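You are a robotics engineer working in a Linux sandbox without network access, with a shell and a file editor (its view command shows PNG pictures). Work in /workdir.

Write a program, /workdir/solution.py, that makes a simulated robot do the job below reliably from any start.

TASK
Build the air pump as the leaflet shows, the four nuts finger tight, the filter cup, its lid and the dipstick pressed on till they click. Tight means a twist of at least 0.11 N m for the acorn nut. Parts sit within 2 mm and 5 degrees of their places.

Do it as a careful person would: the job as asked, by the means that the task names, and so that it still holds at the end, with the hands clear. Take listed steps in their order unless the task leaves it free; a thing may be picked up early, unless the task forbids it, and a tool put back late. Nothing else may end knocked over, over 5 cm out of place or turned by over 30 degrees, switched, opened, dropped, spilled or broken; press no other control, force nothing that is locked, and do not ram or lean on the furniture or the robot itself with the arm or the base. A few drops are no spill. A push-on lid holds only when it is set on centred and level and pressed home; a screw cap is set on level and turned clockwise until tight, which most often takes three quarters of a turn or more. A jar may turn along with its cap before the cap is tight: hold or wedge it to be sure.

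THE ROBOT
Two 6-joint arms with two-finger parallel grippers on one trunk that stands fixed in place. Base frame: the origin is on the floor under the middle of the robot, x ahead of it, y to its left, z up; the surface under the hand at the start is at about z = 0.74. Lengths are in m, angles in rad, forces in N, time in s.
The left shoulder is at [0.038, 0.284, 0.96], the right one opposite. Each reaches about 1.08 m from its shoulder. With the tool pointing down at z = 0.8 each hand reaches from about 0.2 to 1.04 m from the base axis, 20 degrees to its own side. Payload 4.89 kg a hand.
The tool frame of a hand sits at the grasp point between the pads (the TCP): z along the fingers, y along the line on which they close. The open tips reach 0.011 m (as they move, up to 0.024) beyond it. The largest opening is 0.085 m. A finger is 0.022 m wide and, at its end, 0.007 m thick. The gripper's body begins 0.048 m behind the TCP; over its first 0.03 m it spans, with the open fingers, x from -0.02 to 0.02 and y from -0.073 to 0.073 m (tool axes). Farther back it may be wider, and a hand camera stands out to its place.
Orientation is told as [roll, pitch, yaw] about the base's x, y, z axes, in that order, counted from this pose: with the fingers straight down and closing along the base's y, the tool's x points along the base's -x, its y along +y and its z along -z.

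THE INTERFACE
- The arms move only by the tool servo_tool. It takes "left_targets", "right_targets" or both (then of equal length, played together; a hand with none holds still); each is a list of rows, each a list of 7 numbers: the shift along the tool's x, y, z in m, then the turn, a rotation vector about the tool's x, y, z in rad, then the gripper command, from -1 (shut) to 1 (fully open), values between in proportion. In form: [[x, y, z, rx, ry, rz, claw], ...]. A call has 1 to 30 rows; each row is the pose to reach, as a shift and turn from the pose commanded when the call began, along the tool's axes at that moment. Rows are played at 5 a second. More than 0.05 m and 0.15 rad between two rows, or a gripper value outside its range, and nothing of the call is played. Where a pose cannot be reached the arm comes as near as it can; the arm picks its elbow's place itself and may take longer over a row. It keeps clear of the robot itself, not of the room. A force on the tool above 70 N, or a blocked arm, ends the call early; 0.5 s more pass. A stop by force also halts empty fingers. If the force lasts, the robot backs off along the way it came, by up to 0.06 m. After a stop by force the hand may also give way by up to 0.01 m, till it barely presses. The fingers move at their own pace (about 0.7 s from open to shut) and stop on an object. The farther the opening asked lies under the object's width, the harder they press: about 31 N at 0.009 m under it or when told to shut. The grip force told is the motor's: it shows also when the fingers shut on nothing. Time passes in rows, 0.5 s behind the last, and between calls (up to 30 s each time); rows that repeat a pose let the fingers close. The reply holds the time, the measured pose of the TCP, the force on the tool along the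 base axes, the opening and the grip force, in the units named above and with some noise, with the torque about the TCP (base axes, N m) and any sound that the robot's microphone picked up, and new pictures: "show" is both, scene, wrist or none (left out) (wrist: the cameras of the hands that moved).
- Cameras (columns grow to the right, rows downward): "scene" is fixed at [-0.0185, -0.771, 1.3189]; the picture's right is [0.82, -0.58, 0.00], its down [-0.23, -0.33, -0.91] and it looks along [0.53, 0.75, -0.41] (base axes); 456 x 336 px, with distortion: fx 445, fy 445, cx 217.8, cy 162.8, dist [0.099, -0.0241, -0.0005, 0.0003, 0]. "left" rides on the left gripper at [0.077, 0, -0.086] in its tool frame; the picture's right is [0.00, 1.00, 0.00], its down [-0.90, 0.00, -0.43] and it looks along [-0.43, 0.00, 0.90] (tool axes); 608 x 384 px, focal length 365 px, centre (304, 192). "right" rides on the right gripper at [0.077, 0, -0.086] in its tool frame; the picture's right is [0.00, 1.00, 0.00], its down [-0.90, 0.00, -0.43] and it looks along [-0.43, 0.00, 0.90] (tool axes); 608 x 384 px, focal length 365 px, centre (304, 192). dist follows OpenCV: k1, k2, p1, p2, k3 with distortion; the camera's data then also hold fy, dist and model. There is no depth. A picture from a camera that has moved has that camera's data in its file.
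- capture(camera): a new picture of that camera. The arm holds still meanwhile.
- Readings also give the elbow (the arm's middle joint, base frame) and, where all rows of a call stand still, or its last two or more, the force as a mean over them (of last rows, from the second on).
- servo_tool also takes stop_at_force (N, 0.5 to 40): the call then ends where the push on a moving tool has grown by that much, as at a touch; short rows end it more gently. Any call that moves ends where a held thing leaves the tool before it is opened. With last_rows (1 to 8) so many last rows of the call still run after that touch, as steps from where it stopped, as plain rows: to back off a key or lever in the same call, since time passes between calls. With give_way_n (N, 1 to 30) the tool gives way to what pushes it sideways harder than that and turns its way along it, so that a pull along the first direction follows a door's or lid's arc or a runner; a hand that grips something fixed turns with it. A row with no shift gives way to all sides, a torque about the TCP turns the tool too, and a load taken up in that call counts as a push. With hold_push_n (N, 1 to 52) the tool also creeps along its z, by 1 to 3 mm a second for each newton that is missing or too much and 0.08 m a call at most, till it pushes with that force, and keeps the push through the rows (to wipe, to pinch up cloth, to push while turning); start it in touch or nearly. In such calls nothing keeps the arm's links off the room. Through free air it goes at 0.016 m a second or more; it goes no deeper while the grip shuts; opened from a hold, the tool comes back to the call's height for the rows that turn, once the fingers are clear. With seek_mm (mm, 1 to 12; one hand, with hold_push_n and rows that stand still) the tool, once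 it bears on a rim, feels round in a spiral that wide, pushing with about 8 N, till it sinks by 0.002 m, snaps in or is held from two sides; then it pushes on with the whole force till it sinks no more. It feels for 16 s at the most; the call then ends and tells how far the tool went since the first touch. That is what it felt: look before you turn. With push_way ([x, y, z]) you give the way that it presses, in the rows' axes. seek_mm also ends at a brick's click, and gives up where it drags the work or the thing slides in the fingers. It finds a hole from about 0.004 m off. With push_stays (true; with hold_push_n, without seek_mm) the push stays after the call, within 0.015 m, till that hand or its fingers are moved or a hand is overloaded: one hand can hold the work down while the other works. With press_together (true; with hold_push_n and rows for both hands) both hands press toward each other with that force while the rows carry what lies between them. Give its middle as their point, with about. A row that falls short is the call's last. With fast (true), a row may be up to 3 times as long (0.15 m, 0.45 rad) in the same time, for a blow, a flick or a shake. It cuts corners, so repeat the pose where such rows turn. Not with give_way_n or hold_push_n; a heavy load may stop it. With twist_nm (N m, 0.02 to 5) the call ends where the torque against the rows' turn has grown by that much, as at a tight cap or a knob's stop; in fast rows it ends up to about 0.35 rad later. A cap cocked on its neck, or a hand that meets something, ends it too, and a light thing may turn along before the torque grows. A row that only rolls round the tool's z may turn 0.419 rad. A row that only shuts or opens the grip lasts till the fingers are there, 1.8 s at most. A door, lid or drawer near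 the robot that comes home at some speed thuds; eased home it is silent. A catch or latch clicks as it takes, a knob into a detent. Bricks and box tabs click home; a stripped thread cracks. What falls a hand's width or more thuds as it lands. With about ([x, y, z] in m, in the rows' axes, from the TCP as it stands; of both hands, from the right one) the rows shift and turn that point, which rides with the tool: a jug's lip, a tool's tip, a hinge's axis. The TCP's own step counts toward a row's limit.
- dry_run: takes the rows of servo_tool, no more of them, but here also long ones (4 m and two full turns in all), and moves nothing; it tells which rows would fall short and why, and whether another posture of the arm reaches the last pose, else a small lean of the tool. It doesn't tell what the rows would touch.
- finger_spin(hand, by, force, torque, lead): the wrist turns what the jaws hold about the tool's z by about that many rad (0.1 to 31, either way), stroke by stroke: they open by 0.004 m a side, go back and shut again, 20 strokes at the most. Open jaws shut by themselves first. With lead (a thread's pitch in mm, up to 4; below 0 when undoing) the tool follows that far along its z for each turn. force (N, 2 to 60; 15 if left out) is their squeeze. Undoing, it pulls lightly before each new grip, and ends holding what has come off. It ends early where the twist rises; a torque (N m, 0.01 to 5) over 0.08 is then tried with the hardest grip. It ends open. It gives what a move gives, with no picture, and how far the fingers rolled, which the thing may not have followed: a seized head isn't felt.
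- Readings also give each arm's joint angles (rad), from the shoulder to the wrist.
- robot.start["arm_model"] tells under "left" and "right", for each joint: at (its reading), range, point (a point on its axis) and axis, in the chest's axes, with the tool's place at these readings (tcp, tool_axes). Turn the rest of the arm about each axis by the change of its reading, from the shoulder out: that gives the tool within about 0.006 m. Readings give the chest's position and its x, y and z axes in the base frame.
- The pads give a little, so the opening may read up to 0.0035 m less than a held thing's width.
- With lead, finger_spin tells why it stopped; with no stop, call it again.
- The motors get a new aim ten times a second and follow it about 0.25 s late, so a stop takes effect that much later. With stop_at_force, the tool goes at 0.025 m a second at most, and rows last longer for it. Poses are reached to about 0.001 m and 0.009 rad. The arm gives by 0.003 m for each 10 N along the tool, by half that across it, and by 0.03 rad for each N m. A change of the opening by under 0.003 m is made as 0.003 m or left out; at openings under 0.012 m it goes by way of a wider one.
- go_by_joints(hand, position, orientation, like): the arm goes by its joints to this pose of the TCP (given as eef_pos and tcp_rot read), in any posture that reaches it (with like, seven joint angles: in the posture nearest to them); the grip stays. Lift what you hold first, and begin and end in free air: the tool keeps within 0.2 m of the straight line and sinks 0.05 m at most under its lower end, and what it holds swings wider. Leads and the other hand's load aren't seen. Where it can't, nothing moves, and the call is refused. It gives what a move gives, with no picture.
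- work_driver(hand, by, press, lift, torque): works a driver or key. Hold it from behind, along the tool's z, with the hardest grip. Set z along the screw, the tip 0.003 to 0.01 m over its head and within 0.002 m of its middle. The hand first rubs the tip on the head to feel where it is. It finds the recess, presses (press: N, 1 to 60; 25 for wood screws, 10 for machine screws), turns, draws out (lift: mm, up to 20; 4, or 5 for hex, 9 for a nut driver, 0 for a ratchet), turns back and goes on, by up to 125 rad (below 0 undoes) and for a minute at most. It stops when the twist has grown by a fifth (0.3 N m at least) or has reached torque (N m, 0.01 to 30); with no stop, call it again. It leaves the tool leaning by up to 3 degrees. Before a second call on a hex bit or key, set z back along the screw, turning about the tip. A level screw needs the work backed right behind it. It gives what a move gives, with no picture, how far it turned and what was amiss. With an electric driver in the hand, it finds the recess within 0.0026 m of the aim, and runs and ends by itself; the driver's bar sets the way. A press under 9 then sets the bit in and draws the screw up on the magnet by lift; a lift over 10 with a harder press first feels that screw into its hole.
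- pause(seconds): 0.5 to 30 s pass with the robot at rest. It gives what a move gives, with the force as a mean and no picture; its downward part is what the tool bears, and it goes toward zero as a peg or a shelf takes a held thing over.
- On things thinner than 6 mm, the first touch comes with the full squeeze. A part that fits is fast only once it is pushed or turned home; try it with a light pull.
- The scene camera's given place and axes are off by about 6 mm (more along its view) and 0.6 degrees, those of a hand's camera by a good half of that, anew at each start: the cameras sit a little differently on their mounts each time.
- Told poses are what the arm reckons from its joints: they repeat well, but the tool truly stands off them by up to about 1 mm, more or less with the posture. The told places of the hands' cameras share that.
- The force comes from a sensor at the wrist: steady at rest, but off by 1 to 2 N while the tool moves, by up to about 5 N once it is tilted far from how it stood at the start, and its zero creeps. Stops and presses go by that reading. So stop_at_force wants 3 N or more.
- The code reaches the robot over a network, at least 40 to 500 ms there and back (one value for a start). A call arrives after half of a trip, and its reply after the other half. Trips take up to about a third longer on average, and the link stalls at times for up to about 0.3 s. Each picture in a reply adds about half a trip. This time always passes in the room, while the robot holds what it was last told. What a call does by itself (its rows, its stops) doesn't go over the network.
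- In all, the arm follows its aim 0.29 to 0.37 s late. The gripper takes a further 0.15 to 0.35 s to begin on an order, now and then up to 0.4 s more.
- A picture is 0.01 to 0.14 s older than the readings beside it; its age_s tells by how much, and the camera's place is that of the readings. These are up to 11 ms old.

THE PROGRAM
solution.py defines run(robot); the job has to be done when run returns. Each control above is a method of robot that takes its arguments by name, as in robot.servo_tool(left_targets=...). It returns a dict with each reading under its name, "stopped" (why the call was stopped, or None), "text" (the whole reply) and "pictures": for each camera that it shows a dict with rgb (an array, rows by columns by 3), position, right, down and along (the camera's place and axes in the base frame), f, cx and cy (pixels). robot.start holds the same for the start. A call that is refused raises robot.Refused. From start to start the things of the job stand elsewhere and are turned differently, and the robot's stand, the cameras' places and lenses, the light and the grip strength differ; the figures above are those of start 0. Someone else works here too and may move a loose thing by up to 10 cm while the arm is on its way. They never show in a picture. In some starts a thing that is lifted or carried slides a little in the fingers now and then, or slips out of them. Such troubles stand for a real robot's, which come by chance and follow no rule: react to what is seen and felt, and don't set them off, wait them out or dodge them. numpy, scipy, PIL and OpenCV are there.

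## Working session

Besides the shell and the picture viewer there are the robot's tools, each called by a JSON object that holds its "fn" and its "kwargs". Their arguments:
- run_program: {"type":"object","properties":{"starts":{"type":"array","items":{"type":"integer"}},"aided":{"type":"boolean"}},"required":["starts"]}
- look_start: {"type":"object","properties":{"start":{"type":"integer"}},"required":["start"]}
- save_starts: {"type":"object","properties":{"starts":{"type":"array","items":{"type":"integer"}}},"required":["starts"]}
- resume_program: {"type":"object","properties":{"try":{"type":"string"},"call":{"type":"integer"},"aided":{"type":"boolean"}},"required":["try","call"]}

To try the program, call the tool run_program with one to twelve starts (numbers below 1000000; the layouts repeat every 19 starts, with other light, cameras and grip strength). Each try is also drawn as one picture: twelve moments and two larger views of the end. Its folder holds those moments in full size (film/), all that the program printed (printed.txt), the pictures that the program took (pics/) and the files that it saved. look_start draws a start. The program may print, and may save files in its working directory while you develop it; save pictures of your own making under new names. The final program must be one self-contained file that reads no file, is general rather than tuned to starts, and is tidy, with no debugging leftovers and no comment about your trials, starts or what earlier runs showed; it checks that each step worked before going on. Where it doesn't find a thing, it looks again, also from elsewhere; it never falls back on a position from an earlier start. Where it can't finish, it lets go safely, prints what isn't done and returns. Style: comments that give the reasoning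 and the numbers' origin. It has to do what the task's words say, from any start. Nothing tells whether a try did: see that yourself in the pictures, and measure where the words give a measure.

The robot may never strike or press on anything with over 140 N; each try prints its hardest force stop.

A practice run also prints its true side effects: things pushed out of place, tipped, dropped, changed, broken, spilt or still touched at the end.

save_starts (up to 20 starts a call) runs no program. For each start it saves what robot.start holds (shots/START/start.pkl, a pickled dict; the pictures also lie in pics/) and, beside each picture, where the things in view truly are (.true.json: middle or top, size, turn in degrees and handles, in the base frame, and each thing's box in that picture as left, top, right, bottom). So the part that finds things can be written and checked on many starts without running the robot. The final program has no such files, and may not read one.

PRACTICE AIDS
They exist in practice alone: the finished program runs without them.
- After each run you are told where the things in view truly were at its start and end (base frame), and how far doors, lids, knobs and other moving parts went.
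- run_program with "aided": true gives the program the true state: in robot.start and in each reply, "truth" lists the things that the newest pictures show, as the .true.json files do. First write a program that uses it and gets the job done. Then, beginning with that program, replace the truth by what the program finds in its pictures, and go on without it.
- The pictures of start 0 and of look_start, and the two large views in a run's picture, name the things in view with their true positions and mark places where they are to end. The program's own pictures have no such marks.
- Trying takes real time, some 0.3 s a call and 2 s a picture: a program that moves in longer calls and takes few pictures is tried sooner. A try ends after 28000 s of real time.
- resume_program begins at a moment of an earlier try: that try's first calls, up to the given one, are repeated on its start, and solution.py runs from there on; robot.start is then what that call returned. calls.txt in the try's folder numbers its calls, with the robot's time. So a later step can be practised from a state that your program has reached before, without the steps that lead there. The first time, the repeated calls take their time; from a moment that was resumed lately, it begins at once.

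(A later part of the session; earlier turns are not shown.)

{"fn": "run_program", "kwargs": {"starts": [326,327,329,331,332,334,337,340,341,335], "aided": false}}

```text
start 326: the program ran to its end; ended at 1902 s after 562 calls; force stops 0; side effects: none; picture: runs/034_start326/film.png
truly, at the start (base frame, m): base gasket middle [0.631, 0.234, 0.762], turned -89.0 degrees; copper gasket middle [0.542, 0.335, 0.762], turned -79.0 degrees; head gasket middle [0.625, 0.335, 0.762], turned -87.0 degrees; valve plate middle [0.554, 0.221, 0.764], turned -95.0 degrees; finned cylinder middle [0.467, 0.021, 0.77], turned -155.0 degrees; intake valve middle [0.484, -0.058, 0.748], turned 44.0 degrees; outlet valve middle [0.475, -0.117, 0.748], turned 56.0 degrees; cylinder head middle [0.418, 0.302, 0.756], turned -112.0 degrees; stud washer middle [0.635, -0.115, 0.76], turned -90.0 degrees; stud washer middle [0.635, -0.165, 0.76], turned -90.0 degrees; stud washer middle [0.635, -0.215, 0.76], turned -90.0 degrees; stud washer middle [0.635, -0.265, 0.76], turned -90.0 degrees; filter element middle [0.582, -0.169, 0.751], turned -69.0 degrees; acorn nut middle [0.588, -0.08, 0.747], turned 90.0 degrees; acorn nut middle [0.6, -0.244, 0.747], turned -8.0 degrees; acorn nut middle [0.569, -0.309, 0.747], turned 83.0 degrees
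truly, at the end (base frame, m): base gasket middle [0.59, 0.03, 0.826], turned -90.0 degrees; copper gasket middle [0.59, 0.03, 0.887], turned -90.0 degrees; head gasket middle [0.59, 0.03, 0.897], turned -90.0 degrees; valve plate middle [0.591, 0.03, 0.892], turned -90.0 degrees; finned cylinder middle [0.59, 0.03, 0.856], turned -90.0 degrees; cylinder head middle [0.59, 0.021, 0.914], turned -90.0 degrees; stud washer middle [0.61, 0.061, 0.924], turned -91.0 degrees; stud washer middle [0.57, -0.001, 0.924], turned -72.0 degrees; stud washer middle [0.57, 0.061, 0.924], turned -75.0 degrees; stud washer middle [0.609, -0.002, 0.924], turned -71.0 degrees; filter element middle [0.59, 0.034, 0.944], turned -9.0 degrees; acorn nut middle [0.609, -0.001, 0.936], turned 153.0 degrees; acorn nut middle [0.571, 0.061, 0.936], turned 158.0 degrees; acorn nut middle [0.57, -0.001, 0.936], turned 46.0 degrees; acorn nut middle [0.61, 0.061, 0.936], turned 165.0 degrees; filter cup middle [0.59, 0.034, 0.933], turned 177.0 degrees
Trying again: the acorn nut is not where it was.
The pump is built.

start 327: the program ran to its end; ended at 2065 s after 589 calls; force stops 0; side effects: none; picture: runs/034_start327/film.png
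truly, at the start (base frame, m): base gasket middle [0.482, 0.181, 0.762], turned -86.0 degrees; copper gasket middle [0.394, 0.3, 0.762], turned -85.0 degrees; head gasket middle [0.481, 0.295, 0.762], turned -86.0 degrees; valve plate middle [0.386, 0.17, 0.765], turned -95.0 degrees; finned cylinder middle [0.291, 0.276, 0.77], turned -115.0 degrees; intake valve middle [0.395, -0.129, 0.748], turned 156.0 degrees; outlet valve middle [0.4, -0.179, 0.748], turned -44.0 degrees; cylinder head middle [0.306, -0.019, 0.756], turned -45.0 degrees; stud washer middle [0.485, -0.165, 0.76], turned -90.0 degrees; stud washer middle [0.485, -0.215, 0.76], turned -90.0 degrees; stud washer middle [0.485, -0.265, 0.76], turned -90.0 degrees; stud washer middle [0.485, -0.315, 0.76], turned -90.0 degrees; filter element middle [0.443, -0.118, 0.751], turned 106.0 degrees; acorn nut middle [0.409, -0.267, 0.747], turned -10.0 degrees; acorn nut middle [0.347, -0.402, 0.747], turned -27.0 degrees; acorn nut middle [0.247, -0.132, 0.747], turned 6.0 degrees
truly, at the end (base frame, m): base gasket middle [0.44, -0.02, 0.826], turned -90.0 degrees; copper gasket middle [0.44, -0.02, 0.887], turned -89.0 degrees; head gasket middle [0.44, -0.02, 0.897], turned 90.0 degrees; valve plate middle [0.44, -0.02, 0.892], turned -90.0 degrees; finned cylinder middle [0.44, -0.02, 0.856], turned -90.0 degrees; cylinder head middle [0.44, -0.029, 0.914], turned -90.0 degrees; stud washer middle [0.459, 0.011, 0.924], turned -88.0 degrees; stud washer middle [0.42, -0.051, 0.924], turned -91.0 degrees; stud washer middle [0.459, -0.052, 0.924], turned -64.0 degrees; stud washer middle [0.42, 0.011, 0.924], turned -44.0 degrees; filter element middle [0.441, -0.016, 0.944], turned 122.0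 degrees; acorn nut middle [0.46, 0.011, 0.936], turned 45.0 degrees; acorn nut middle [0.42, -0.051, 0.936], turned -134.0 degrees; acorn nut middle [0.459, -0.051, 0.936], turned 157.0 degrees; acorn nut middle [0.421, 0.011, 0.936], turned -142.0 degrees; filter cup middle [0.44, -0.016, 0.933], turned 143.0 degrees
The pump is built.

start 329: the program ran to its end; ended at 2093 s after 602 calls; force stops 0; side effects: none; picture: runs/034_start329/film.png
truly, at the start (base frame, m): base gasket middle [0.63, 0.227, 0.762], turned -90.0 degrees; copper gasket middle [0.554, 0.334, 0.761], turned -93.0 degrees; head gasket middle [0.63, 0.342, 0.762], turned -90.0 degrees; valve plate middle [0.537, 0.221, 0.765], turned -97.0 degrees; finned cylinder middle [0.428, 0.049, 0.77], turned -74.0 degrees; intake valve middle [0.702, -0.145, 0.748], turned 45.0 degrees; outlet valve middle [0.513, 0.034, 0.748], turned 68.0 degrees; cylinder head middle [0.435, 0.224, 0.756], turned -122.0 degrees; stud washer middle [0.635, -0.115, 0.76], turned -90.0 degrees; stud washer middle [0.635, -0.165, 0.76], turned -90.0 degrees; stud washer middle [0.635, -0.215, 0.76], turned -90.0 degrees; stud washer middle [0.635, -0.265, 0.76], turned -90.0 degrees; filter element middle [0.566, -0.265, 0.751], turned -3.0 degrees; acorn nut middle [0.595, 0.109, 0.747], turned 73.0 degrees; acorn nut middle [0.389, -0.071, 0.747], turned 12.0 degrees; acorn nut middle [0.523, -0.107, 0.747], turned 87.0 degrees
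truly, at the end (base frame, m): base gasket middle [0.59, 0.03, 0.826], turned -91.0 degrees; copper gasket middle [0.59, 0.03, 0.887], turned -90.0 degrees; head gasket middle [0.59, 0.03, 0.897], turned -90.0 degrees; valve plate middle [0.59, 0.03, 0.892], turned -90.0 degrees; finned cylinder middle [0.59, 0.03, 0.856], turned -90.0 degrees; cylinder head middle [0.59, 0.022, 0.914], turned -90.0 degrees; stud washer middle [0.61, 0.061, 0.924], turned -89.0 degrees; stud washer middle [0.57, -0.001, 0.924], turned -90.0 degrees; stud washer middle [0.571, 0.061, 0.924], turned -79.0 degrees; stud washer middle [0.61, -0.001, 0.924], turned -73.0 degrees; filter element middle [0.59, 0.034, 0.944], turned 82.0 degrees; acorn nut middle [0.571, 0.061, 0.936], turned 154.0 degrees; acorn nut middle [0.571, -0.001, 0.936], turned -18.0 degrees; acorn nut middle [0.609, -0.001, 0.936], turned -28.0 degrees; acorn nut middle [0.61, 0.061, 0.936], turned -17.0 degrees; filter cup middle [0.59, 0.034, 0.933], turned -105.0 degrees
Trying again: the right hand has no free way.
The pump is built.

start 331: the program ran to its end; ended at 2234 s after 767 calls; force stops 2, the hardest at 70 N; side effects: none; picture: runs/034_start331/film.png
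truly, at the start (base frame, m): base gasket middle [0.58, 0.278, 0.762], turned -94.0 degrees; copper gasket middle [0.483, 0.389, 0.762], turned -94.0 degrees; head gasket middle [0.583, 0.399, 0.762], turned -87.0 degrees; valve plate middle [0.485, 0.277, 0.765], turned -90.0 degrees; finned cylinder middle [0.433, 0.006, 0.77], turned 100.0 degrees; intake valve middle [0.393, -0.139, 0.748], turned 38.0 degrees; cylinder head middle [0.389, 0.364, 0.756], turned 67.0 degrees; stud washer middle [0.585, -0.065, 0.76], turned -90.0 degrees; stud washer middle [0.584, -0.131, 0.75], turned -88.0 degrees; stud washer middle [0.585, -0.165, 0.76], turned -90.0 degrees; stud washer middle [0.585, -0.215, 0.76], turned -90.0 degrees; filter element middle [0.597, -0.318, 0.751], turned -146.0 degrees; acorn nut middle [0.506, -0.257, 0.747], turned -21.0 degrees; acorn nut middle [0.621, -0.042, 0.747], turned -21.0 degrees; acorn nut middle [0.646, 0.116, 0.747], turned -161.0 degrees; acorn nut middle [0.515, -0.144, 0.747], turned 44.0 degrees
truly, at the end (base frame, m): valve plate middle [0.54, 0.08, 0.892], turned -90.0 degrees; finned cylinder middle [0.54, 0.08, 0.856], turned 90.0 degrees; cylinder head middle [0.54, 0.071, 0.914], turned -90.0 degrees; stud washer middle [0.52, 0.111, 0.924], turned -72.0 degrees; acorn nut middle [0.521, 0.049, 0.936], turned 166.0 degrees; acorn nut middle [0.56, 0.049, 0.936], turned 156.0 degrees; acorn nut middle [0.56, 0.111, 0.936], turned 164.0 degrees; filter cup middle [0.54, 0.084, 0.933], turned 46.0 degrees; filter lid middle [0.54, 0.084, 0.947], turned 21.0 degrees; oil dipstick middle [0.488, 0.08, 0.789], turned -179.0 degrees; rotor vane middle [0.46, -0.621, 0.762], turned 0.0 degrees; rotor vane middle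 [0.46, -0.585, 0.762], turned 0.0 degrees; cylinder liner middle [0.58, -0.735, 0.758], turned -50.0 degrees; end plate middle [0.58, -0.62, 0.747], turned -115.0 degrees
Trying again: the left hand was stopped: stopped in row 1 (left hand): the force on the tool passed its limit at 70 N (the readings are from after the stop); the commanded pose is now the measured one.
Trying again: the left hand was stopped: stopped in row 2 (left hand): the held thing left the tool; the commanded pose is now the measured one.
Trying again: the fingers did not close on the washer.
Trying again: the fingers did not close on the washer.
Trying again: the left hand was stopped: stopped in row 1 (left hand): the force on the tool passed its limit at 70 N (the readings are from after the stop); the commanded pose is now the measured one.
Trying again: the left hand was stopped: stopped in row 2 (left hand): the held thing left the tool; the commanded pose is now the measured one.
Trying again: the fingers did not close on the washer.
Trying again: the acorn nut is not where it was.
Trying again: the right hand was stopped: stopped in row 4 (right hand): the held thing left the tool; the commanded pose is now the measured one.
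Trying again: the right hand was stopped: stopped in row 5 (right hand): the held thing left the tool; the commanded pose is now the measured one.
The pump is built.

start 332: the program ran to its end; ended at 1619 s after 438 calls; force stops 0; side effects: none; picture: runs/034_start332/film.png
truly, at the start (base frame, m): base gasket middle [0.476, 0.129, 0.762], turned -99.0 degrees; copper gasket middle [0.399, 0.237, 0.762], turned -87.0 degrees; head gasket middle [0.48, 0.242, 0.762], turned -90.0 degrees; valve plate middle [0.385, 0.127, 0.765], turned -90.0 degrees; finned cylinder middle [0.311, -0.04, 0.77], turned 112.0 degrees; intake valve middle [0.367, -0.15, 0.748], turned 140.0 degrees; outlet valve middle [0.299, -0.262, 0.748], turned 97.0 degrees; cylinder head middle [0.343, 0.361, 0.756], turned 177.0 degrees; stud washer middle [0.485, -0.215, 0.76], turned -90.0 degrees; stud washer middle [0.485, -0.265, 0.76], turned -90.0 degrees; stud washer middle [0.485, -0.315, 0.76], turned -90.0 degrees; stud washer middle [0.485, -0.365, 0.76], turned -90.0 degrees; filter element middle [0.436, -0.447, 0.751], turned -89.0 degrees; acorn nut middle [0.332, -0.408, 0.747], turned 78.0 degrees; acorn nut middle [0.514, -0.01, 0.747], turned 74.0 degrees; acorn nut middle [0.422, -0.337, 0.747], turned 40.0 degrees
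truly, at the end (base frame, m): base gasket middle [0.44, -0.07, 0.826], turned -90.0 degrees; valve plate middle [0.441, -0.07, 0.892], turned -90.0 degrees; finned cylinder middle [0.44, -0.07, 0.856], turned 90.0 degrees; cylinder head middle [0.441, -0.079, 0.914], turned -90.0 degrees; filter element middle [0.436, -0.447, 0.751], turned -89.0 degrees; acorn nut middle [0.459, -0.039, 0.936], turned 167.0 degrees; acorn nut middle [0.498, -0.029, 0.747], turned -152.0 degrees; acorn nut middle [0.459, -0.101, 0.936], turned -146.0 degrees; acorn nut middle [0.42, -0.101, 0.936], turned -131.0 degrees; filter cup middle [0.522, -0.136, 0.749], turned -78.0 degrees; filter lid middle [0.426, -0.238, 0.754], turned -51.0 degrees; oil dipstick middle [0.514, -0.453, 0.75], turned 21.0 degrees; rotor vane middle [0.36, -0.735, 0.762], turned 0.0 degrees; rotor vane middle [0.36, -0.771, 0.762], turned 0.0 degrees; end plate middle [0.48, -0.77, 0.747], turned -115.0 degrees; cylinder liner middle [0.48, -0.885, 0.758], turned -50.0 degrees
Trying again: the left hand was stopped: stopped in row 1 (left hand): the held thing left the tool; the commanded pose is now the measured one.
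Stopped: there is no way to grip the acorn nut where it lies.
Not fitted: acorn nut, filter cup, filter element, filter lid, dipstick.

start 334: the program ran to its end; ended at 2317 s after 792 calls; force stops 0; side effects: none; picture: runs/034_start334/film.png
truly, at the start (base frame, m): base gasket middle [0.481, 0.178, 0.762], turned -100.0 degrees; copper gasket middle [0.395, 0.294, 0.762], turned -74.0 degrees; head gasket middle [0.48, 0.292, 0.762], turned -90.0 degrees; valve plate middle [0.385, 0.177, 0.765], turned -90.0 degrees; finned cylinder middle [0.301, 0.06, 0.77], turned 135.0 degrees; cylinder head middle [0.284, 0.355, 0.756], turned -88.0 degrees; stud washer middle [0.485, -0.165, 0.76], turned -90.0 degrees; filter element middle [0.493, -0.105, 0.751], turned -88.0 degrees; acorn nut middle [0.38, -0.208, 0.747], turned -19.0 degrees; acorn nut middle [0.445, -0.231, 0.747], turned 148.0 degrees; acorn nut middle [0.394, -0.118, 0.747], turned -71.0 degrees; acorn nut middle [0.257, -0.03, 0.747], turned 76.0 degrees; filter cup middle [0.493, 0.083, 0.749], turned -32.0 degrees; filter lid middle [0.371, -0.393, 0.754], turned -106.0 degrees; oil dipstick middle [0.298, -0.128, 0.75], turned -15.0 degrees; gear leaflet middle [0.676, -0.24, 0.873], turned 90.0 degrees
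truly, at the end (base frame, m): base gasket middle [0.44, -0.02, 0.826], turned -89.0 degrees; valve plate middle [0.441, -0.02, 0.892], turned -90.0 degrees; finned cylinder middle [0.44, -0.02, 0.856], turned 90.0 degrees; cylinder head middle [0.44, -0.028, 0.914], turned -90.0 degrees; stud washer middle [0.42, -0.051, 0.924], turned -87.0 degrees; stud washer middle [0.421, 0.011, 0.924], turned -79.0 degrees; stud washer middle [0.459, 0.011, 0.924], turned -123.0 degrees; stud washer middle [0.459, -0.051, 0.924], turned -57.0 degrees; filter element middle [0.44, -0.016, 0.944], turned -73.0 degrees; acorn nut middle [0.42, -0.051, 0.936], turned -141.0 degrees; acorn nut middle [0.46, 0.011, 0.936], turned 159.0 degrees; acorn nut middle [0.421, 0.011, 0.936], turned -145.0 degrees; acorn nut middle [0.459, -0.051, 0.936], turned -30.0 degrees; filter cup middle [0.44, -0.016, 0.933], turned -16.0 degrees; filter lid middle [0.44, -0.016, 0.947], turned -32.0 degrees; oil dipstick middle [0.388, -0.02, 0.789], turned -170.0 degrees
Trying again: the fingers did not close on the washer.
Trying again: the fingers did not close on the washer.
Trying again: the fingers did not close on the washer.
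Trying again: the fingers did not close on the washer.
Trying again: the fingers did not close on the washer.
Trying again: the right hand was stopped: stopped in row 1 (right hand): the held thing left the tool; the commanded pose is now the measured one.
Trying again: the right hand fell short.
The pump is built.

start 337: the program ran to its end; ended at 2351 s after 777 calls; force stops 0; side effects: none; picture: runs/034_start337/film.png
truly, at the start (base frame, m): base gasket middle [0.489, 0.172, 0.762], turned -91.0 degrees; copper gasket middle [0.384, 0.292, 0.762], turned -95.0 degrees; head gasket middle [0.468, 0.299, 0.762], turned -91.0 degrees; valve plate middle [0.396, 0.183, 0.765], turned -92.0 degrees; finned cylinder middle [0.324, -0.034, 0.77], turned -10.0 degrees; intake valve middle [0.282, -0.331, 0.748], turned -6.0 degrees; outlet valve middle [0.337, 0.066, 0.748], turned -81.0 degrees; cylinder head middle [0.353, 0.407, 0.756], turned 14.0 degrees; stud washer middle [0.485, -0.165, 0.76], turned -90.0 degrees; stud washer middle [0.485, -0.215, 0.76], turned -90.0 degrees; stud washer middle [0.485, -0.265, 0.76], turned -90.0 degrees; stud washer middle [0.485, -0.315, 0.76], turned -90.0 degrees; filter element middle [0.418, -0.171, 0.751], turned 60.0 degrees; acorn nut middle [0.484, 0.091, 0.747], turned 69.0 degrees; acorn nut middle [0.519, -0.084, 0.747], turned 175.0 degrees; acorn nut middle [0.33, -0.242, 0.747], turned 11.0 degrees
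truly, at the end (base frame, m): base gasket middle [0.439, -0.02, 0.826], turned -90.0 degrees; copper gasket middle [0.439, -0.02, 0.887], turned -90.0 degrees; head gasket middle [0.44, -0.02, 0.897], turned -90.0 degrees; valve plate middle [0.44, -0.02, 0.892], turned -90.0 degrees; finned cylinder middle [0.44, -0.02, 0.856], turned -90.0 degrees; cylinder head middle [0.44, -0.028, 0.914], turned -90.0 degrees; stud washer middle [0.459, -0.051, 0.924], turned -75.0 degrees; stud washer middle [0.459, 0.011, 0.924], turned -73.0 degrees; stud washer middle [0.42, -0.051, 0.924], turned -60.0 degrees; stud washer middle [0.421, 0.011, 0.924], turned -42.0 degrees; filter element middle [0.441, -0.015, 0.944], turned 136.0 degrees; acorn nut middle [0.421, -0.051, 0.936], turned -72.0 degrees; acorn nut middle [0.46, -0.051, 0.936], turned 157.0 degrees; acorn nut middle [0.46, 0.011, 0.936], turned 46.0 degrees; acorn nut middle [0.421, 0.011, 0.936], turned 161.0 degrees; filter lid middle [0.44, -0.015, 0.947], turned -109.0 degrees
Trying again: the right hand was stopped: stopped in row 12 (right hand): the held thing left the tool; the commanded pose is now the measured one.
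Trying again: the intake valve lies otherwise than it seemed.
Trying again: the acorn nut is not where it was.
Trying again: the right hand was stopped: stopped in row 12 (right hand): the held thing left the tool; the commanded pose is now the measured one.
Trying again: the left hand was stopped: stopped in row 1 (left hand): the held thing left the tool; the commanded pose is now the measured one.
Trying again: the right hand was stopped: stopped in row 18 (right hand): the held thing left the tool; the commanded pose is now the measured one.
Trying again: the acorn nut does not get down to the bench.
The pump is built.

start 340: the program ran to its end; ended at 1906 s after 619 calls; force stops 0; side effects: none; picture: runs/034_start340/film.png
truly, at the start (base frame, m): base gasket middle [0.63, 0.177, 0.762], turned -90.0 degrees; copper gasket middle [0.554, 0.3, 0.76], turned -89.0 degrees; head gasket middle [0.629, 0.292, 0.762], turned -90.0 degrees; valve plate middle [0.555, 0.174, 0.764], turned -87.0 degrees; finned cylinder middle [0.453, 0.08, 0.77], turned 100.0 degrees; intake valve middle [0.588, -0.167, 0.748], turned -109.0 degrees; outlet valve middle [0.449, -0.245, 0.748], turned -163.0 degrees; cylinder head middle [0.424, 0.313, 0.756], turned 105.0 degrees; stud washer middle [0.635, -0.165, 0.76], turned -90.0 degrees; stud washer middle [0.635, -0.215, 0.76], turned -90.0 degrees; stud washer middle [0.635, -0.265, 0.76], turned -90.0 degrees; stud washer middle [0.635, -0.315, 0.76], turned -90.0 degrees; filter element middle [0.62, -0.492, 0.751], turned 12.0 degrees; acorn nut middle [0.602, 0.069, 0.747], turned 16.0 degrees; acorn nut middle [0.681, -0.285, 0.747], turned 149.0 degrees; acorn nut middle [0.41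, -0.312, 0.747], turned -78.0 degrees
truly, at the end (base frame, m): base gasket middle [0.59, -0.019, 0.826], turned -90.0 degrees; head gasket middle [0.589, -0.02, 0.897], turned -90.0 degrees; valve plate middle [0.59, -0.021, 0.892], turned -90.0 degrees; finned cylinder middle [0.59, -0.02, 0.856], turned 90.0 degrees; cylinder head middle [0.591, -0.028, 0.914], turned -90.0 degrees; stud washer middle [0.609, 0.011, 0.924], turned -78.0 degrees; stud washer middle [0.57, -0.051, 0.924], turned -75.0 degrees; stud washer middle [0.61, -0.051, 0.924], turned -72.0 degrees; stud washer middle [0.571, 0.011, 0.924], turned -53.0 degrees; acorn nut middle [0.61, 0.011, 0.936], turned 108.0 degrees; acorn nut middle [0.571, 0.011, 0.936], turned -21.0 degrees; acorn nut middle [0.571, -0.051, 0.936], turned -133.0 degrees; acorn nut middle [0.609, -0.051, 0.936], turned 157.0 degrees; filter cup middle [0.591, -0.016, 0.933], turned 118.0 degrees; filter lid middle [0.591, -0.016, 0.947], turned 156.0 degrees; oil dipstick middle [0.538, -0.02, 0.789], turned 124.0 degrees
Trying again: the right hand was stopped: stopped in row 20 (right hand): the held thing left the tool; the commanded pose is now the measured one.
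Trying again: the right hand was stopped: stopped in row 14 (right hand): the held thing left the tool; the commanded pose is now the measured one.
Trying again: the dipstick is not where it was.
Trying again: the dipstick lies otherwise than it seemed.
The pump is built.

start 341: the program ran to its end; ended at 2264 s after 743 calls; force stops 0; side effects: none; picture: runs/034_start341/film.png
truly, at the start (base frame, m): base gasket middle [0.479, 0.274, 0.762], turned -99.0 degrees; copper gasket middle [0.379, 0.397, 0.762], turned -93.0 degrees; head gasket middle [0.486, 0.395, 0.762], turned -89.0 degrees; valve plate middle [0.386, 0.285, 0.765], turned -86.0 degrees; finned cylinder middle [0.317, 0.133, 0.77], turned 119.0 degrees; intake valve middle [0.285, -0.146, 0.748], turned 170.0 degrees; outlet valve middle [0.273, -0.045, 0.748], turned -138.0 degrees; cylinder head middle [0.393, 0.511, 0.756], turned 164.0 degrees; stud washer middle [0.485, -0.065, 0.76], turned -90.0 degrees; stud washer middle [0.485, -0.115, 0.76], turned -90.0 degrees; stud washer middle [0.485, -0.165, 0.76], turned -90.0 degrees; stud washer middle [0.485, -0.215, 0.76], turned -90.0 degrees; filter element middle [0.432, -0.178, 0.751], turned 171.0 degrees; acorn nut middle [0.42, -0.234, 0.747], turned -148.0 degrees; acorn nut middle [0.539, -0.217, 0.747], turned 129.0 degrees; acorn nut middle [0.448, -0.033, 0.747], turned -167.0 degrees
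truly, at the end (base frame, m): base gasket middle [0.44, 0.08, 0.826], turned -90.0 degrees; copper gasket middle [0.44, 0.08, 0.887], turned -89.0 degrees; head gasket middle [0.44, 0.08, 0.897], turned -90.0 degrees; valve plate middle [0.44, 0.079, 0.892], turned -90.0 degrees; finned cylinder middle [0.44, 0.08, 0.856], turned 90.0 degrees; cylinder head middle [0.44, 0.072, 0.914], turned -90.0 degrees; stud washer middle [0.421, 0.049, 0.924], turned -87.0 degrees; stud washer middle [0.459, 0.049, 0.924], turned -74.0 degrees; stud washer middle [0.459, 0.111, 0.924], turned -78.0 degrees; stud washer middle [0.42, 0.111, 0.924], turned -55.0 degrees; filter element middle [0.44, 0.085, 0.944], turned -129.0 degrees; acorn nut middle [0.46, 0.111, 0.936], turned -133.0 degrees; acorn nut middle [0.421, 0.049, 0.936], turned -134.0 degrees; acorn nut middle [0.421, 0.111, 0.936], turned 99.0 degrees; acorn nut middle [0.46, 0.049, 0.936], turned 36.0 degrees; filter lid middle [0.44, 0.084, 0.947], turned 101.0 degrees
Trying again: the right hand was stopped: stopped in row 8 (right hand): the held thing left the tool; the commanded pose is now the measured one.
Trying again: the right hand was stopped: stopped in row 1 (right hand): the held thing left the tool; the commanded pose is now the measured one.
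Trying again: the acorn nut does not get down to the bench.
Trying again: the dipstick lies otherwise than it seemed.
The pump is built.

start 335: the program ran to its end; ended at 2142 s after 662 calls; force stops 0; side effects: none; picture: runs/034_start335/film.png
truly, at the start (base frame, m): base gasket middle [0.83, 0.427, 0.762], turned -90.0 degrees; copper gasket middle [0.735, 0.542, 0.762], turned -90.0 degrees; head gasket middle [0.837, 0.535, 0.762], turned -94.0 degrees; valve plate middle [0.746, 0.437, 0.765], turned -76.0 degrees; finned cylinder middle [0.683, 0.188, 0.77], turned -97.0 degrees; intake valve middle [0.669, 0.098, 0.748], turned 58.0 degrees; outlet valve middle [0.782, 0.347, 0.748], turned -71.0 degrees; cylinder head middle [0.669, 0.655, 0.756], turned 36.0 degrees; stud washer middle [0.835, 0.085, 0.76], turned -90.0 degrees; stud washer middle [0.835, 0.035, 0.76], turned -90.0 degrees; stud washer middle [0.835, -0.015, 0.76], turned -90.0 degrees; stud washer middle [0.835, -0.065, 0.76], turned -90.0 degrees; filter element middle [0.886, 0.19, 0.751], turned -45.0 degrees; acorn nut middle [0.882, 0.302, 0.747], turned 114.0 degrees; acorn nut middle [0.638, 0.322, 0.747], turned 81.0 degrees; acorn nut middle [0.618, 0.146, 0.747], turned -117.0 degrees
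truly, at the end (base frame, m): base gasket middle [0.791, 0.23, 0.826], turned -90.0 degrees; copper gasket middle [0.79, 0.23, 0.887], turned -90.0 degrees; head gasket middle [0.79, 0.23, 0.897], turned -90.0 degrees; valve plate middle [0.791, 0.23, 0.892], turned -90.0 degrees; finned cylinder middle [0.79, 0.23, 0.856], turned -90.0 degrees; cylinder head middle [0.791, 0.221, 0.914], turned -90.0 degrees; acorn nut middle [0.771, 0.261, 0.936], turned 97.0 degrees; acorn nut middle [0.81, 0.199, 0.936], turned 35.0 degrees; acorn nut middle [0.771, 0.199, 0.936], turned -16.0 degrees; filter cup middle [0.791, 0.234, 0.933], turned 60.0 degrees; filter lid middle [0.791, 0.234, 0.947], turned 59.0 degrees; oil dipstick middle [0.738, 0.23, 0.789], turned -179.0 degrees
Trying again: the dipstick is not where it was.
The pump is built.
```

```bash
cd /workdir && cp -r src src_bak_2057 && ls runs/034_start332 && for s in 326 327 329 331 332 334 337 340 341 335; do echo $s $(grep -c "heard=snap" runs/034_start$s/log.txt) $(grep -c "screw_on True" runs/034_start$s/log.txt); done; tail -60 runs/034_start332/log.txt | cut -c1-260
```

```text
bench.pkl
calls.txt
film
film.png
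log.txt
pics
pics.pkl
printed.txt
solution.py
states.pkl
326 3 4
327 3 4
329 3 4
331 3 4
332 0 3
334 3 4
337 3 4
340 3 4
341 3 4
335 3 4
 1120.0 settle left [-0.6  0.7 -0.1] 
 1122.0 feel True by 23.9 -> [-19.5 -31.  220.5] F[0.2 0.1 1.4] 
 1122.0 lower True lacking 8.4 goal over seat 0.0 
 1187.7 note right stopped=None heard=None rolled=19.024 at [-19.3 -30.9 217.7] gap 22.0 
 1250.5 note right stopped=None heard=None rolled=15.708 at [-19.9 -31.4 216.4] gap 22.0 
 1276.4 note right stopped=the twist at the wrist rose to the torque asked for heard=None rolled=2.217 at [-19.8 -31.2 215.7] gap 22.4 
 1277.7 screw_on True way 7.5 
 1281.1 seen_on #88 off [ 0.3 -0.3 -0.4] tilt 0.1 seat:truth - 
 1281.1 ===== acorn nut calls 381
 1281.1 choose right  straight=False cost 1.3 open 28 pick [ -18.  -267.1   27.5] side129 lean0 place [ -50.  -255.    27.5] side-90 lean0 [3.1s]
 1289.8 update #89 [ -24.2 -259.4    7. ] yaw-140 tilt90.0 score 0.78 truth - 
 1289.8 choose right  straight=False cost 1.3 open 28 pick [ -18.1 -266.7   27.5] side130 lean0 place [ -50.  -255.    27.5] side-90 lean0 [2.5s]
 1296.5 update #90 [ -24.  -259.8    7.2] yaw-140 tilt90.0 score 0.77 truth - 
 1298.0 settle left [ 0.  -0.1 -0.1] 
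 1299.9 feel False by 14.0 -> [ -18.  -266.6   28.6] F[0.3 0.7 1.3] 
 1301.7 grip ask 4.0 gap 16.0 force 34 
 1311.3 in_fingers #91 moved(tool) [ 0.1  0.1 -0.1] rot [ 0.  -0.4 -0. ] support 0.70 (was 0.70) truth - 
 1313.2 settle left [-0.1  0.1 -0.1] 
 1315.4 feel True by 20.0 -> [ -50.  -255.3   27.4] F[0.9 1.3 2.1] 
 1317.1 grip ask 23.0 gap 23.2 force 0 
 1318.4 put_down [ -50.  -264.5    7. ] yaw-0 tilt90.0 
 1318.4 choose right  straight=False cost 7.7 open 28 pick [ -50.  -243.5   27.1] side90 lean36 place [ -88.1 -228.8   21. ] side110 lean54 
 1322.7 update #92 [ -50.1 -265.     7. ] yaw-0 tilt90.0 score 0.73 truth - 
 1322.7 choose right  straight=False cost 7.7 open 28 pick [ -50.1 -244.    27.1] side90 lean36 place [ -88.1 -228.8   21. ] side110 lean54 
 1334.4 update #93 [ -49.9 -264.7    6.5] yaw0 tilt90.0 score 0.69 truth - 
 1337.4 settle left [-0.  -0.5 -0.2] 
 1339.3 feel False by 13.3 -> [ -49.8 -243.7   26.6] F[-0.3 -0.5  1.5] 
 1341.1 feel True by 2.5 -> [ -50.  -243.4   25.6] F[-0.1 -0.9  2.2] 
 1342.8 grip ask 4.0 gap 16.0 force 34 
 1352.2 in_fingers #94 moved(tool) [-0.2 -0.  -0. ] rot [ 0.   0.3 -0. ] support 0.68 (was 0.63) truth - 
 1353.9 settle left [-0.1 -0.2 -0.1] 
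 1356.1 feel True by 20.0 -> [ -87.9 -228.1   23.1] F[1.4 3.1 2.3] 
 1357.8 grip ask 23.0 gap 23.2 force 0 
 1359.2 put_down [ -95. -210.    0.] yaw20 tilt0.0 
 1359.2 choose right  straight=True cost 0.3 open 26 pick [ -95.  -210.    27.5] side-160 lean0 place [ 19.5 -31.  212.6] side-120 lean0 
 1364.0 update #95 [ -94.5 -210.1    0. ] yaw19 tilt0.0 score 0.72 truth - 
 1364.0 choose right  straight=True cost 0.3 open 26 pick [ -94.5 -210.1   27.5] side-161 lean0 place [ 19.5 -31.  212.6] side-120 lean0 
 1369.0 update #96 [ -94.3 -210.1    0. ] yaw19 tilt0.0 score 0.74 truth - 
 1370.7 settle left [ 0.1  0.1 -0.3] 
 1372.8 feel False by 19.9 -> [ -94.3 -210.3   27.7] F[0.2 1.5 1.6] 
 1374.7 grip ask 4.0 gap 14.1 force 30 
 1383.5 bring at [ 19.4 -31.1 234.9] side-120 lean0 [1.3s]
 1385.1 in_fingers #97 moved(tool) [-0.3  0.  -0. ] rot [ 0.  -0.3  0. ] support 0.64 (was 0.54) truth - 
 1387.0 settle left [ 0.1 -0.3  0.2] 
 1389.1 feel True by 23.6 -> [ 19.3 -30.9 220.8] F[0.3 1.5 1.5] 
 1389.1 lower True lacking 8.2 goal over seat 0.0 
 1454.9 note right stopped=None heard=None rolled=19.024 at [ 19.8 -31.  218.1] gap 22.0 
 1518.4 note right stopped=None heard=None rolled=15.708 at [ 20.  -31.1 214.6] gap 22.4 
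 1552.9 note right stopped=the twist at the wrist rose to the torque asked for heard=None rolled=3.159 at [ 19.6 -31.1 213.8] gap 22.4 
 1554.1 screw_on True way 7.5 
 1557.5 seen_on #98 off [0.2 0.  0.2] tilt 0.0 seat:truth - 
 1557.5 ===== acorn nut calls 433
 1557.5 choose NONE [62.1 32.6  7. ] yaw29 tilt90.0 [13.1s]
 1579.9 update #99 [61.7 32.9  7. ] yaw27 tilt90.0 score 0.53 truth - 
 1579.9 choose NONE [61.7 32.9  7. ] yaw27 tilt90.0 [18.1s]
 1579.9 choose NONE [61.7 32.9  7. ] yaw27 tilt90.0 [18.4s]
 1579.9 choose NONE [61.7 32.9  7. ] yaw27 tilt90.0 [18.0s]
 1579.9 choose NONE [61.7 32.9  7. ] yaw27 tilt90.0 [19.2s]
 1579.9   ! install Failed there is no way to grip the acorn nut where it lies
 1619.2 end, cpu 218 calls 438 pics 100
```

View /workdir/runs/034_start332/film.png

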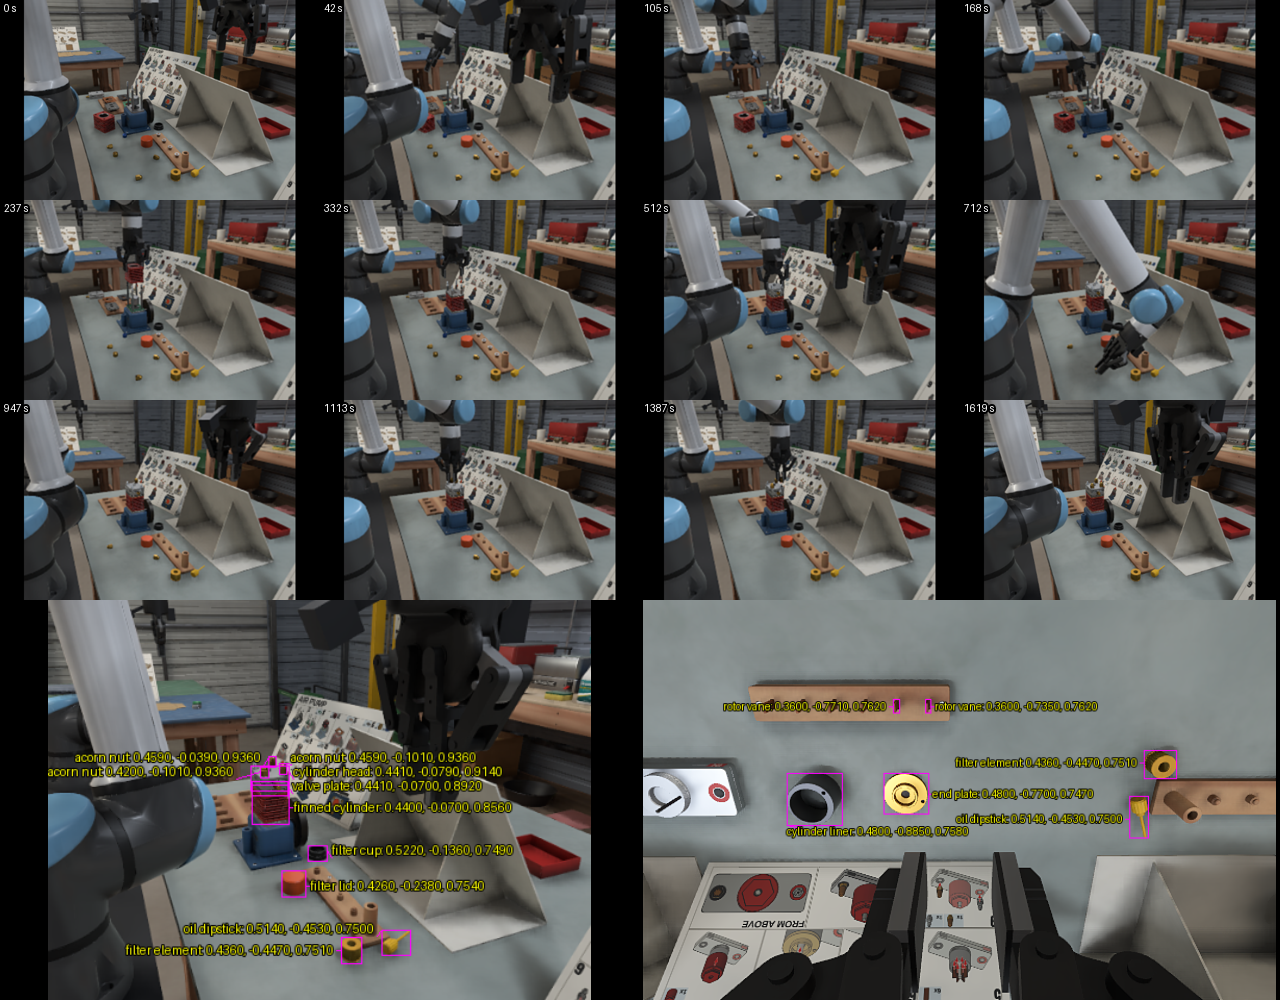

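```bash
cd /workdir && wc -l src/*.py
```

```text
   167 src/a_geometry.py
   354 src/b_arm.py
   396 src/c_vision.py
   177 src/d_parts.py
   329 src/e_bench.py
   281 src/f_grasps.py
   621 src/g_job.py
  2325 total
```

```bash
cd /workdir; grep -n "=====\|!" runs/034_start332/log.txt | cut -c1-200 | head -40; echo; awk '$1<75' runs/034_start332/log.txt | cut -c1-220 | tail -40
```

```text
4:  162.0 ===== base gasket calls 47
19:  208.3 ===== finned cylinder calls 66
34:  252.3 ===== copper gasket calls 84
49:  291.7 ===== valve plate calls 101
64:  333.5 ===== intake valve calls 119
80:  377.4 ===== outlet valve calls 137
95:  420.1 ===== head gasket calls 157
110:  461.4 ===== cylinder head calls 175
125:  518.4 ===== washer calls 196
140:  560.8 ===== washer calls 215
155:  608.3 ===== washer calls 234
170:  646.8 ===== washer calls 251
185:  687.4 ===== acorn nut calls 269
216:  930.9 ===== acorn nut calls 304
273: 1281.1 ===== acorn nut calls 381
316: 1557.5 ===== acorn nut calls 433
323: 1579.9   ! install Failed there is no way to grip the acorn nut where it lies

    7.2 find_pump [437.6 -71.4 741.3] yaw-0 tilt0.0 [2.0s]
```

```bash
cd /workdir && grep -n "=====\|!" runs/034_start331/log.txt | cut -c1-200 | head -60
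```

```text
3:  108.4 ===== base gasket calls 39
29:  213.3 ===== finned cylinder calls 75
44:  253.6 ===== copper gasket calls 94
59:  295.6 ===== valve plate calls 114
74:  328.9 ===== intake valve calls 131
89:  366.0 ===== outlet valve calls 151
104:  397.6 ===== head gasket calls 168
119:  434.7 ===== cylinder head calls 186
134:  472.8 ===== washer calls 204
149:  504.3 ===== washer calls 221
164:  534.8 ===== washer calls 238
179:  563.0 ===== washer calls 255
191:  593.5   ! recover Mishap the left hand was stopped: stopped in row 2 (left hand): the held thing left the tool; the commanded pose is now the measured one
231:  696.9   ! recover Mishap the left hand was stopped: stopped in row 2 (left hand): the held thing left the tool; the commanded pose is now the measured one
276:  813.0 ===== acorn nut calls 372
280:  826.2   ! update Mishap the acorn nut is not where it was
326: 1099.9 ===== acorn nut calls 434
368: 1364.7 ===== acorn nut calls 487
402: 1455.0   ! bring Mishap the right hand was stopped: stopped in row 4 (right hand): the held thing left the tool; the commanded pose is now the measured one
426: 1656.5 ===== acorn nut calls 559
469: 1917.8 ===== filter cup calls 610
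487: 1966.8 ===== filter element calls 639
502: 2007.3 ===== filter lid calls 660
511: 2031.1   ! bring Mishap the right hand was stopped: stopped in row 5 (right hand): the held thing left the tool; the commanded pose is now the measured one
560: 2154.0 ===== dipstick calls 732
```

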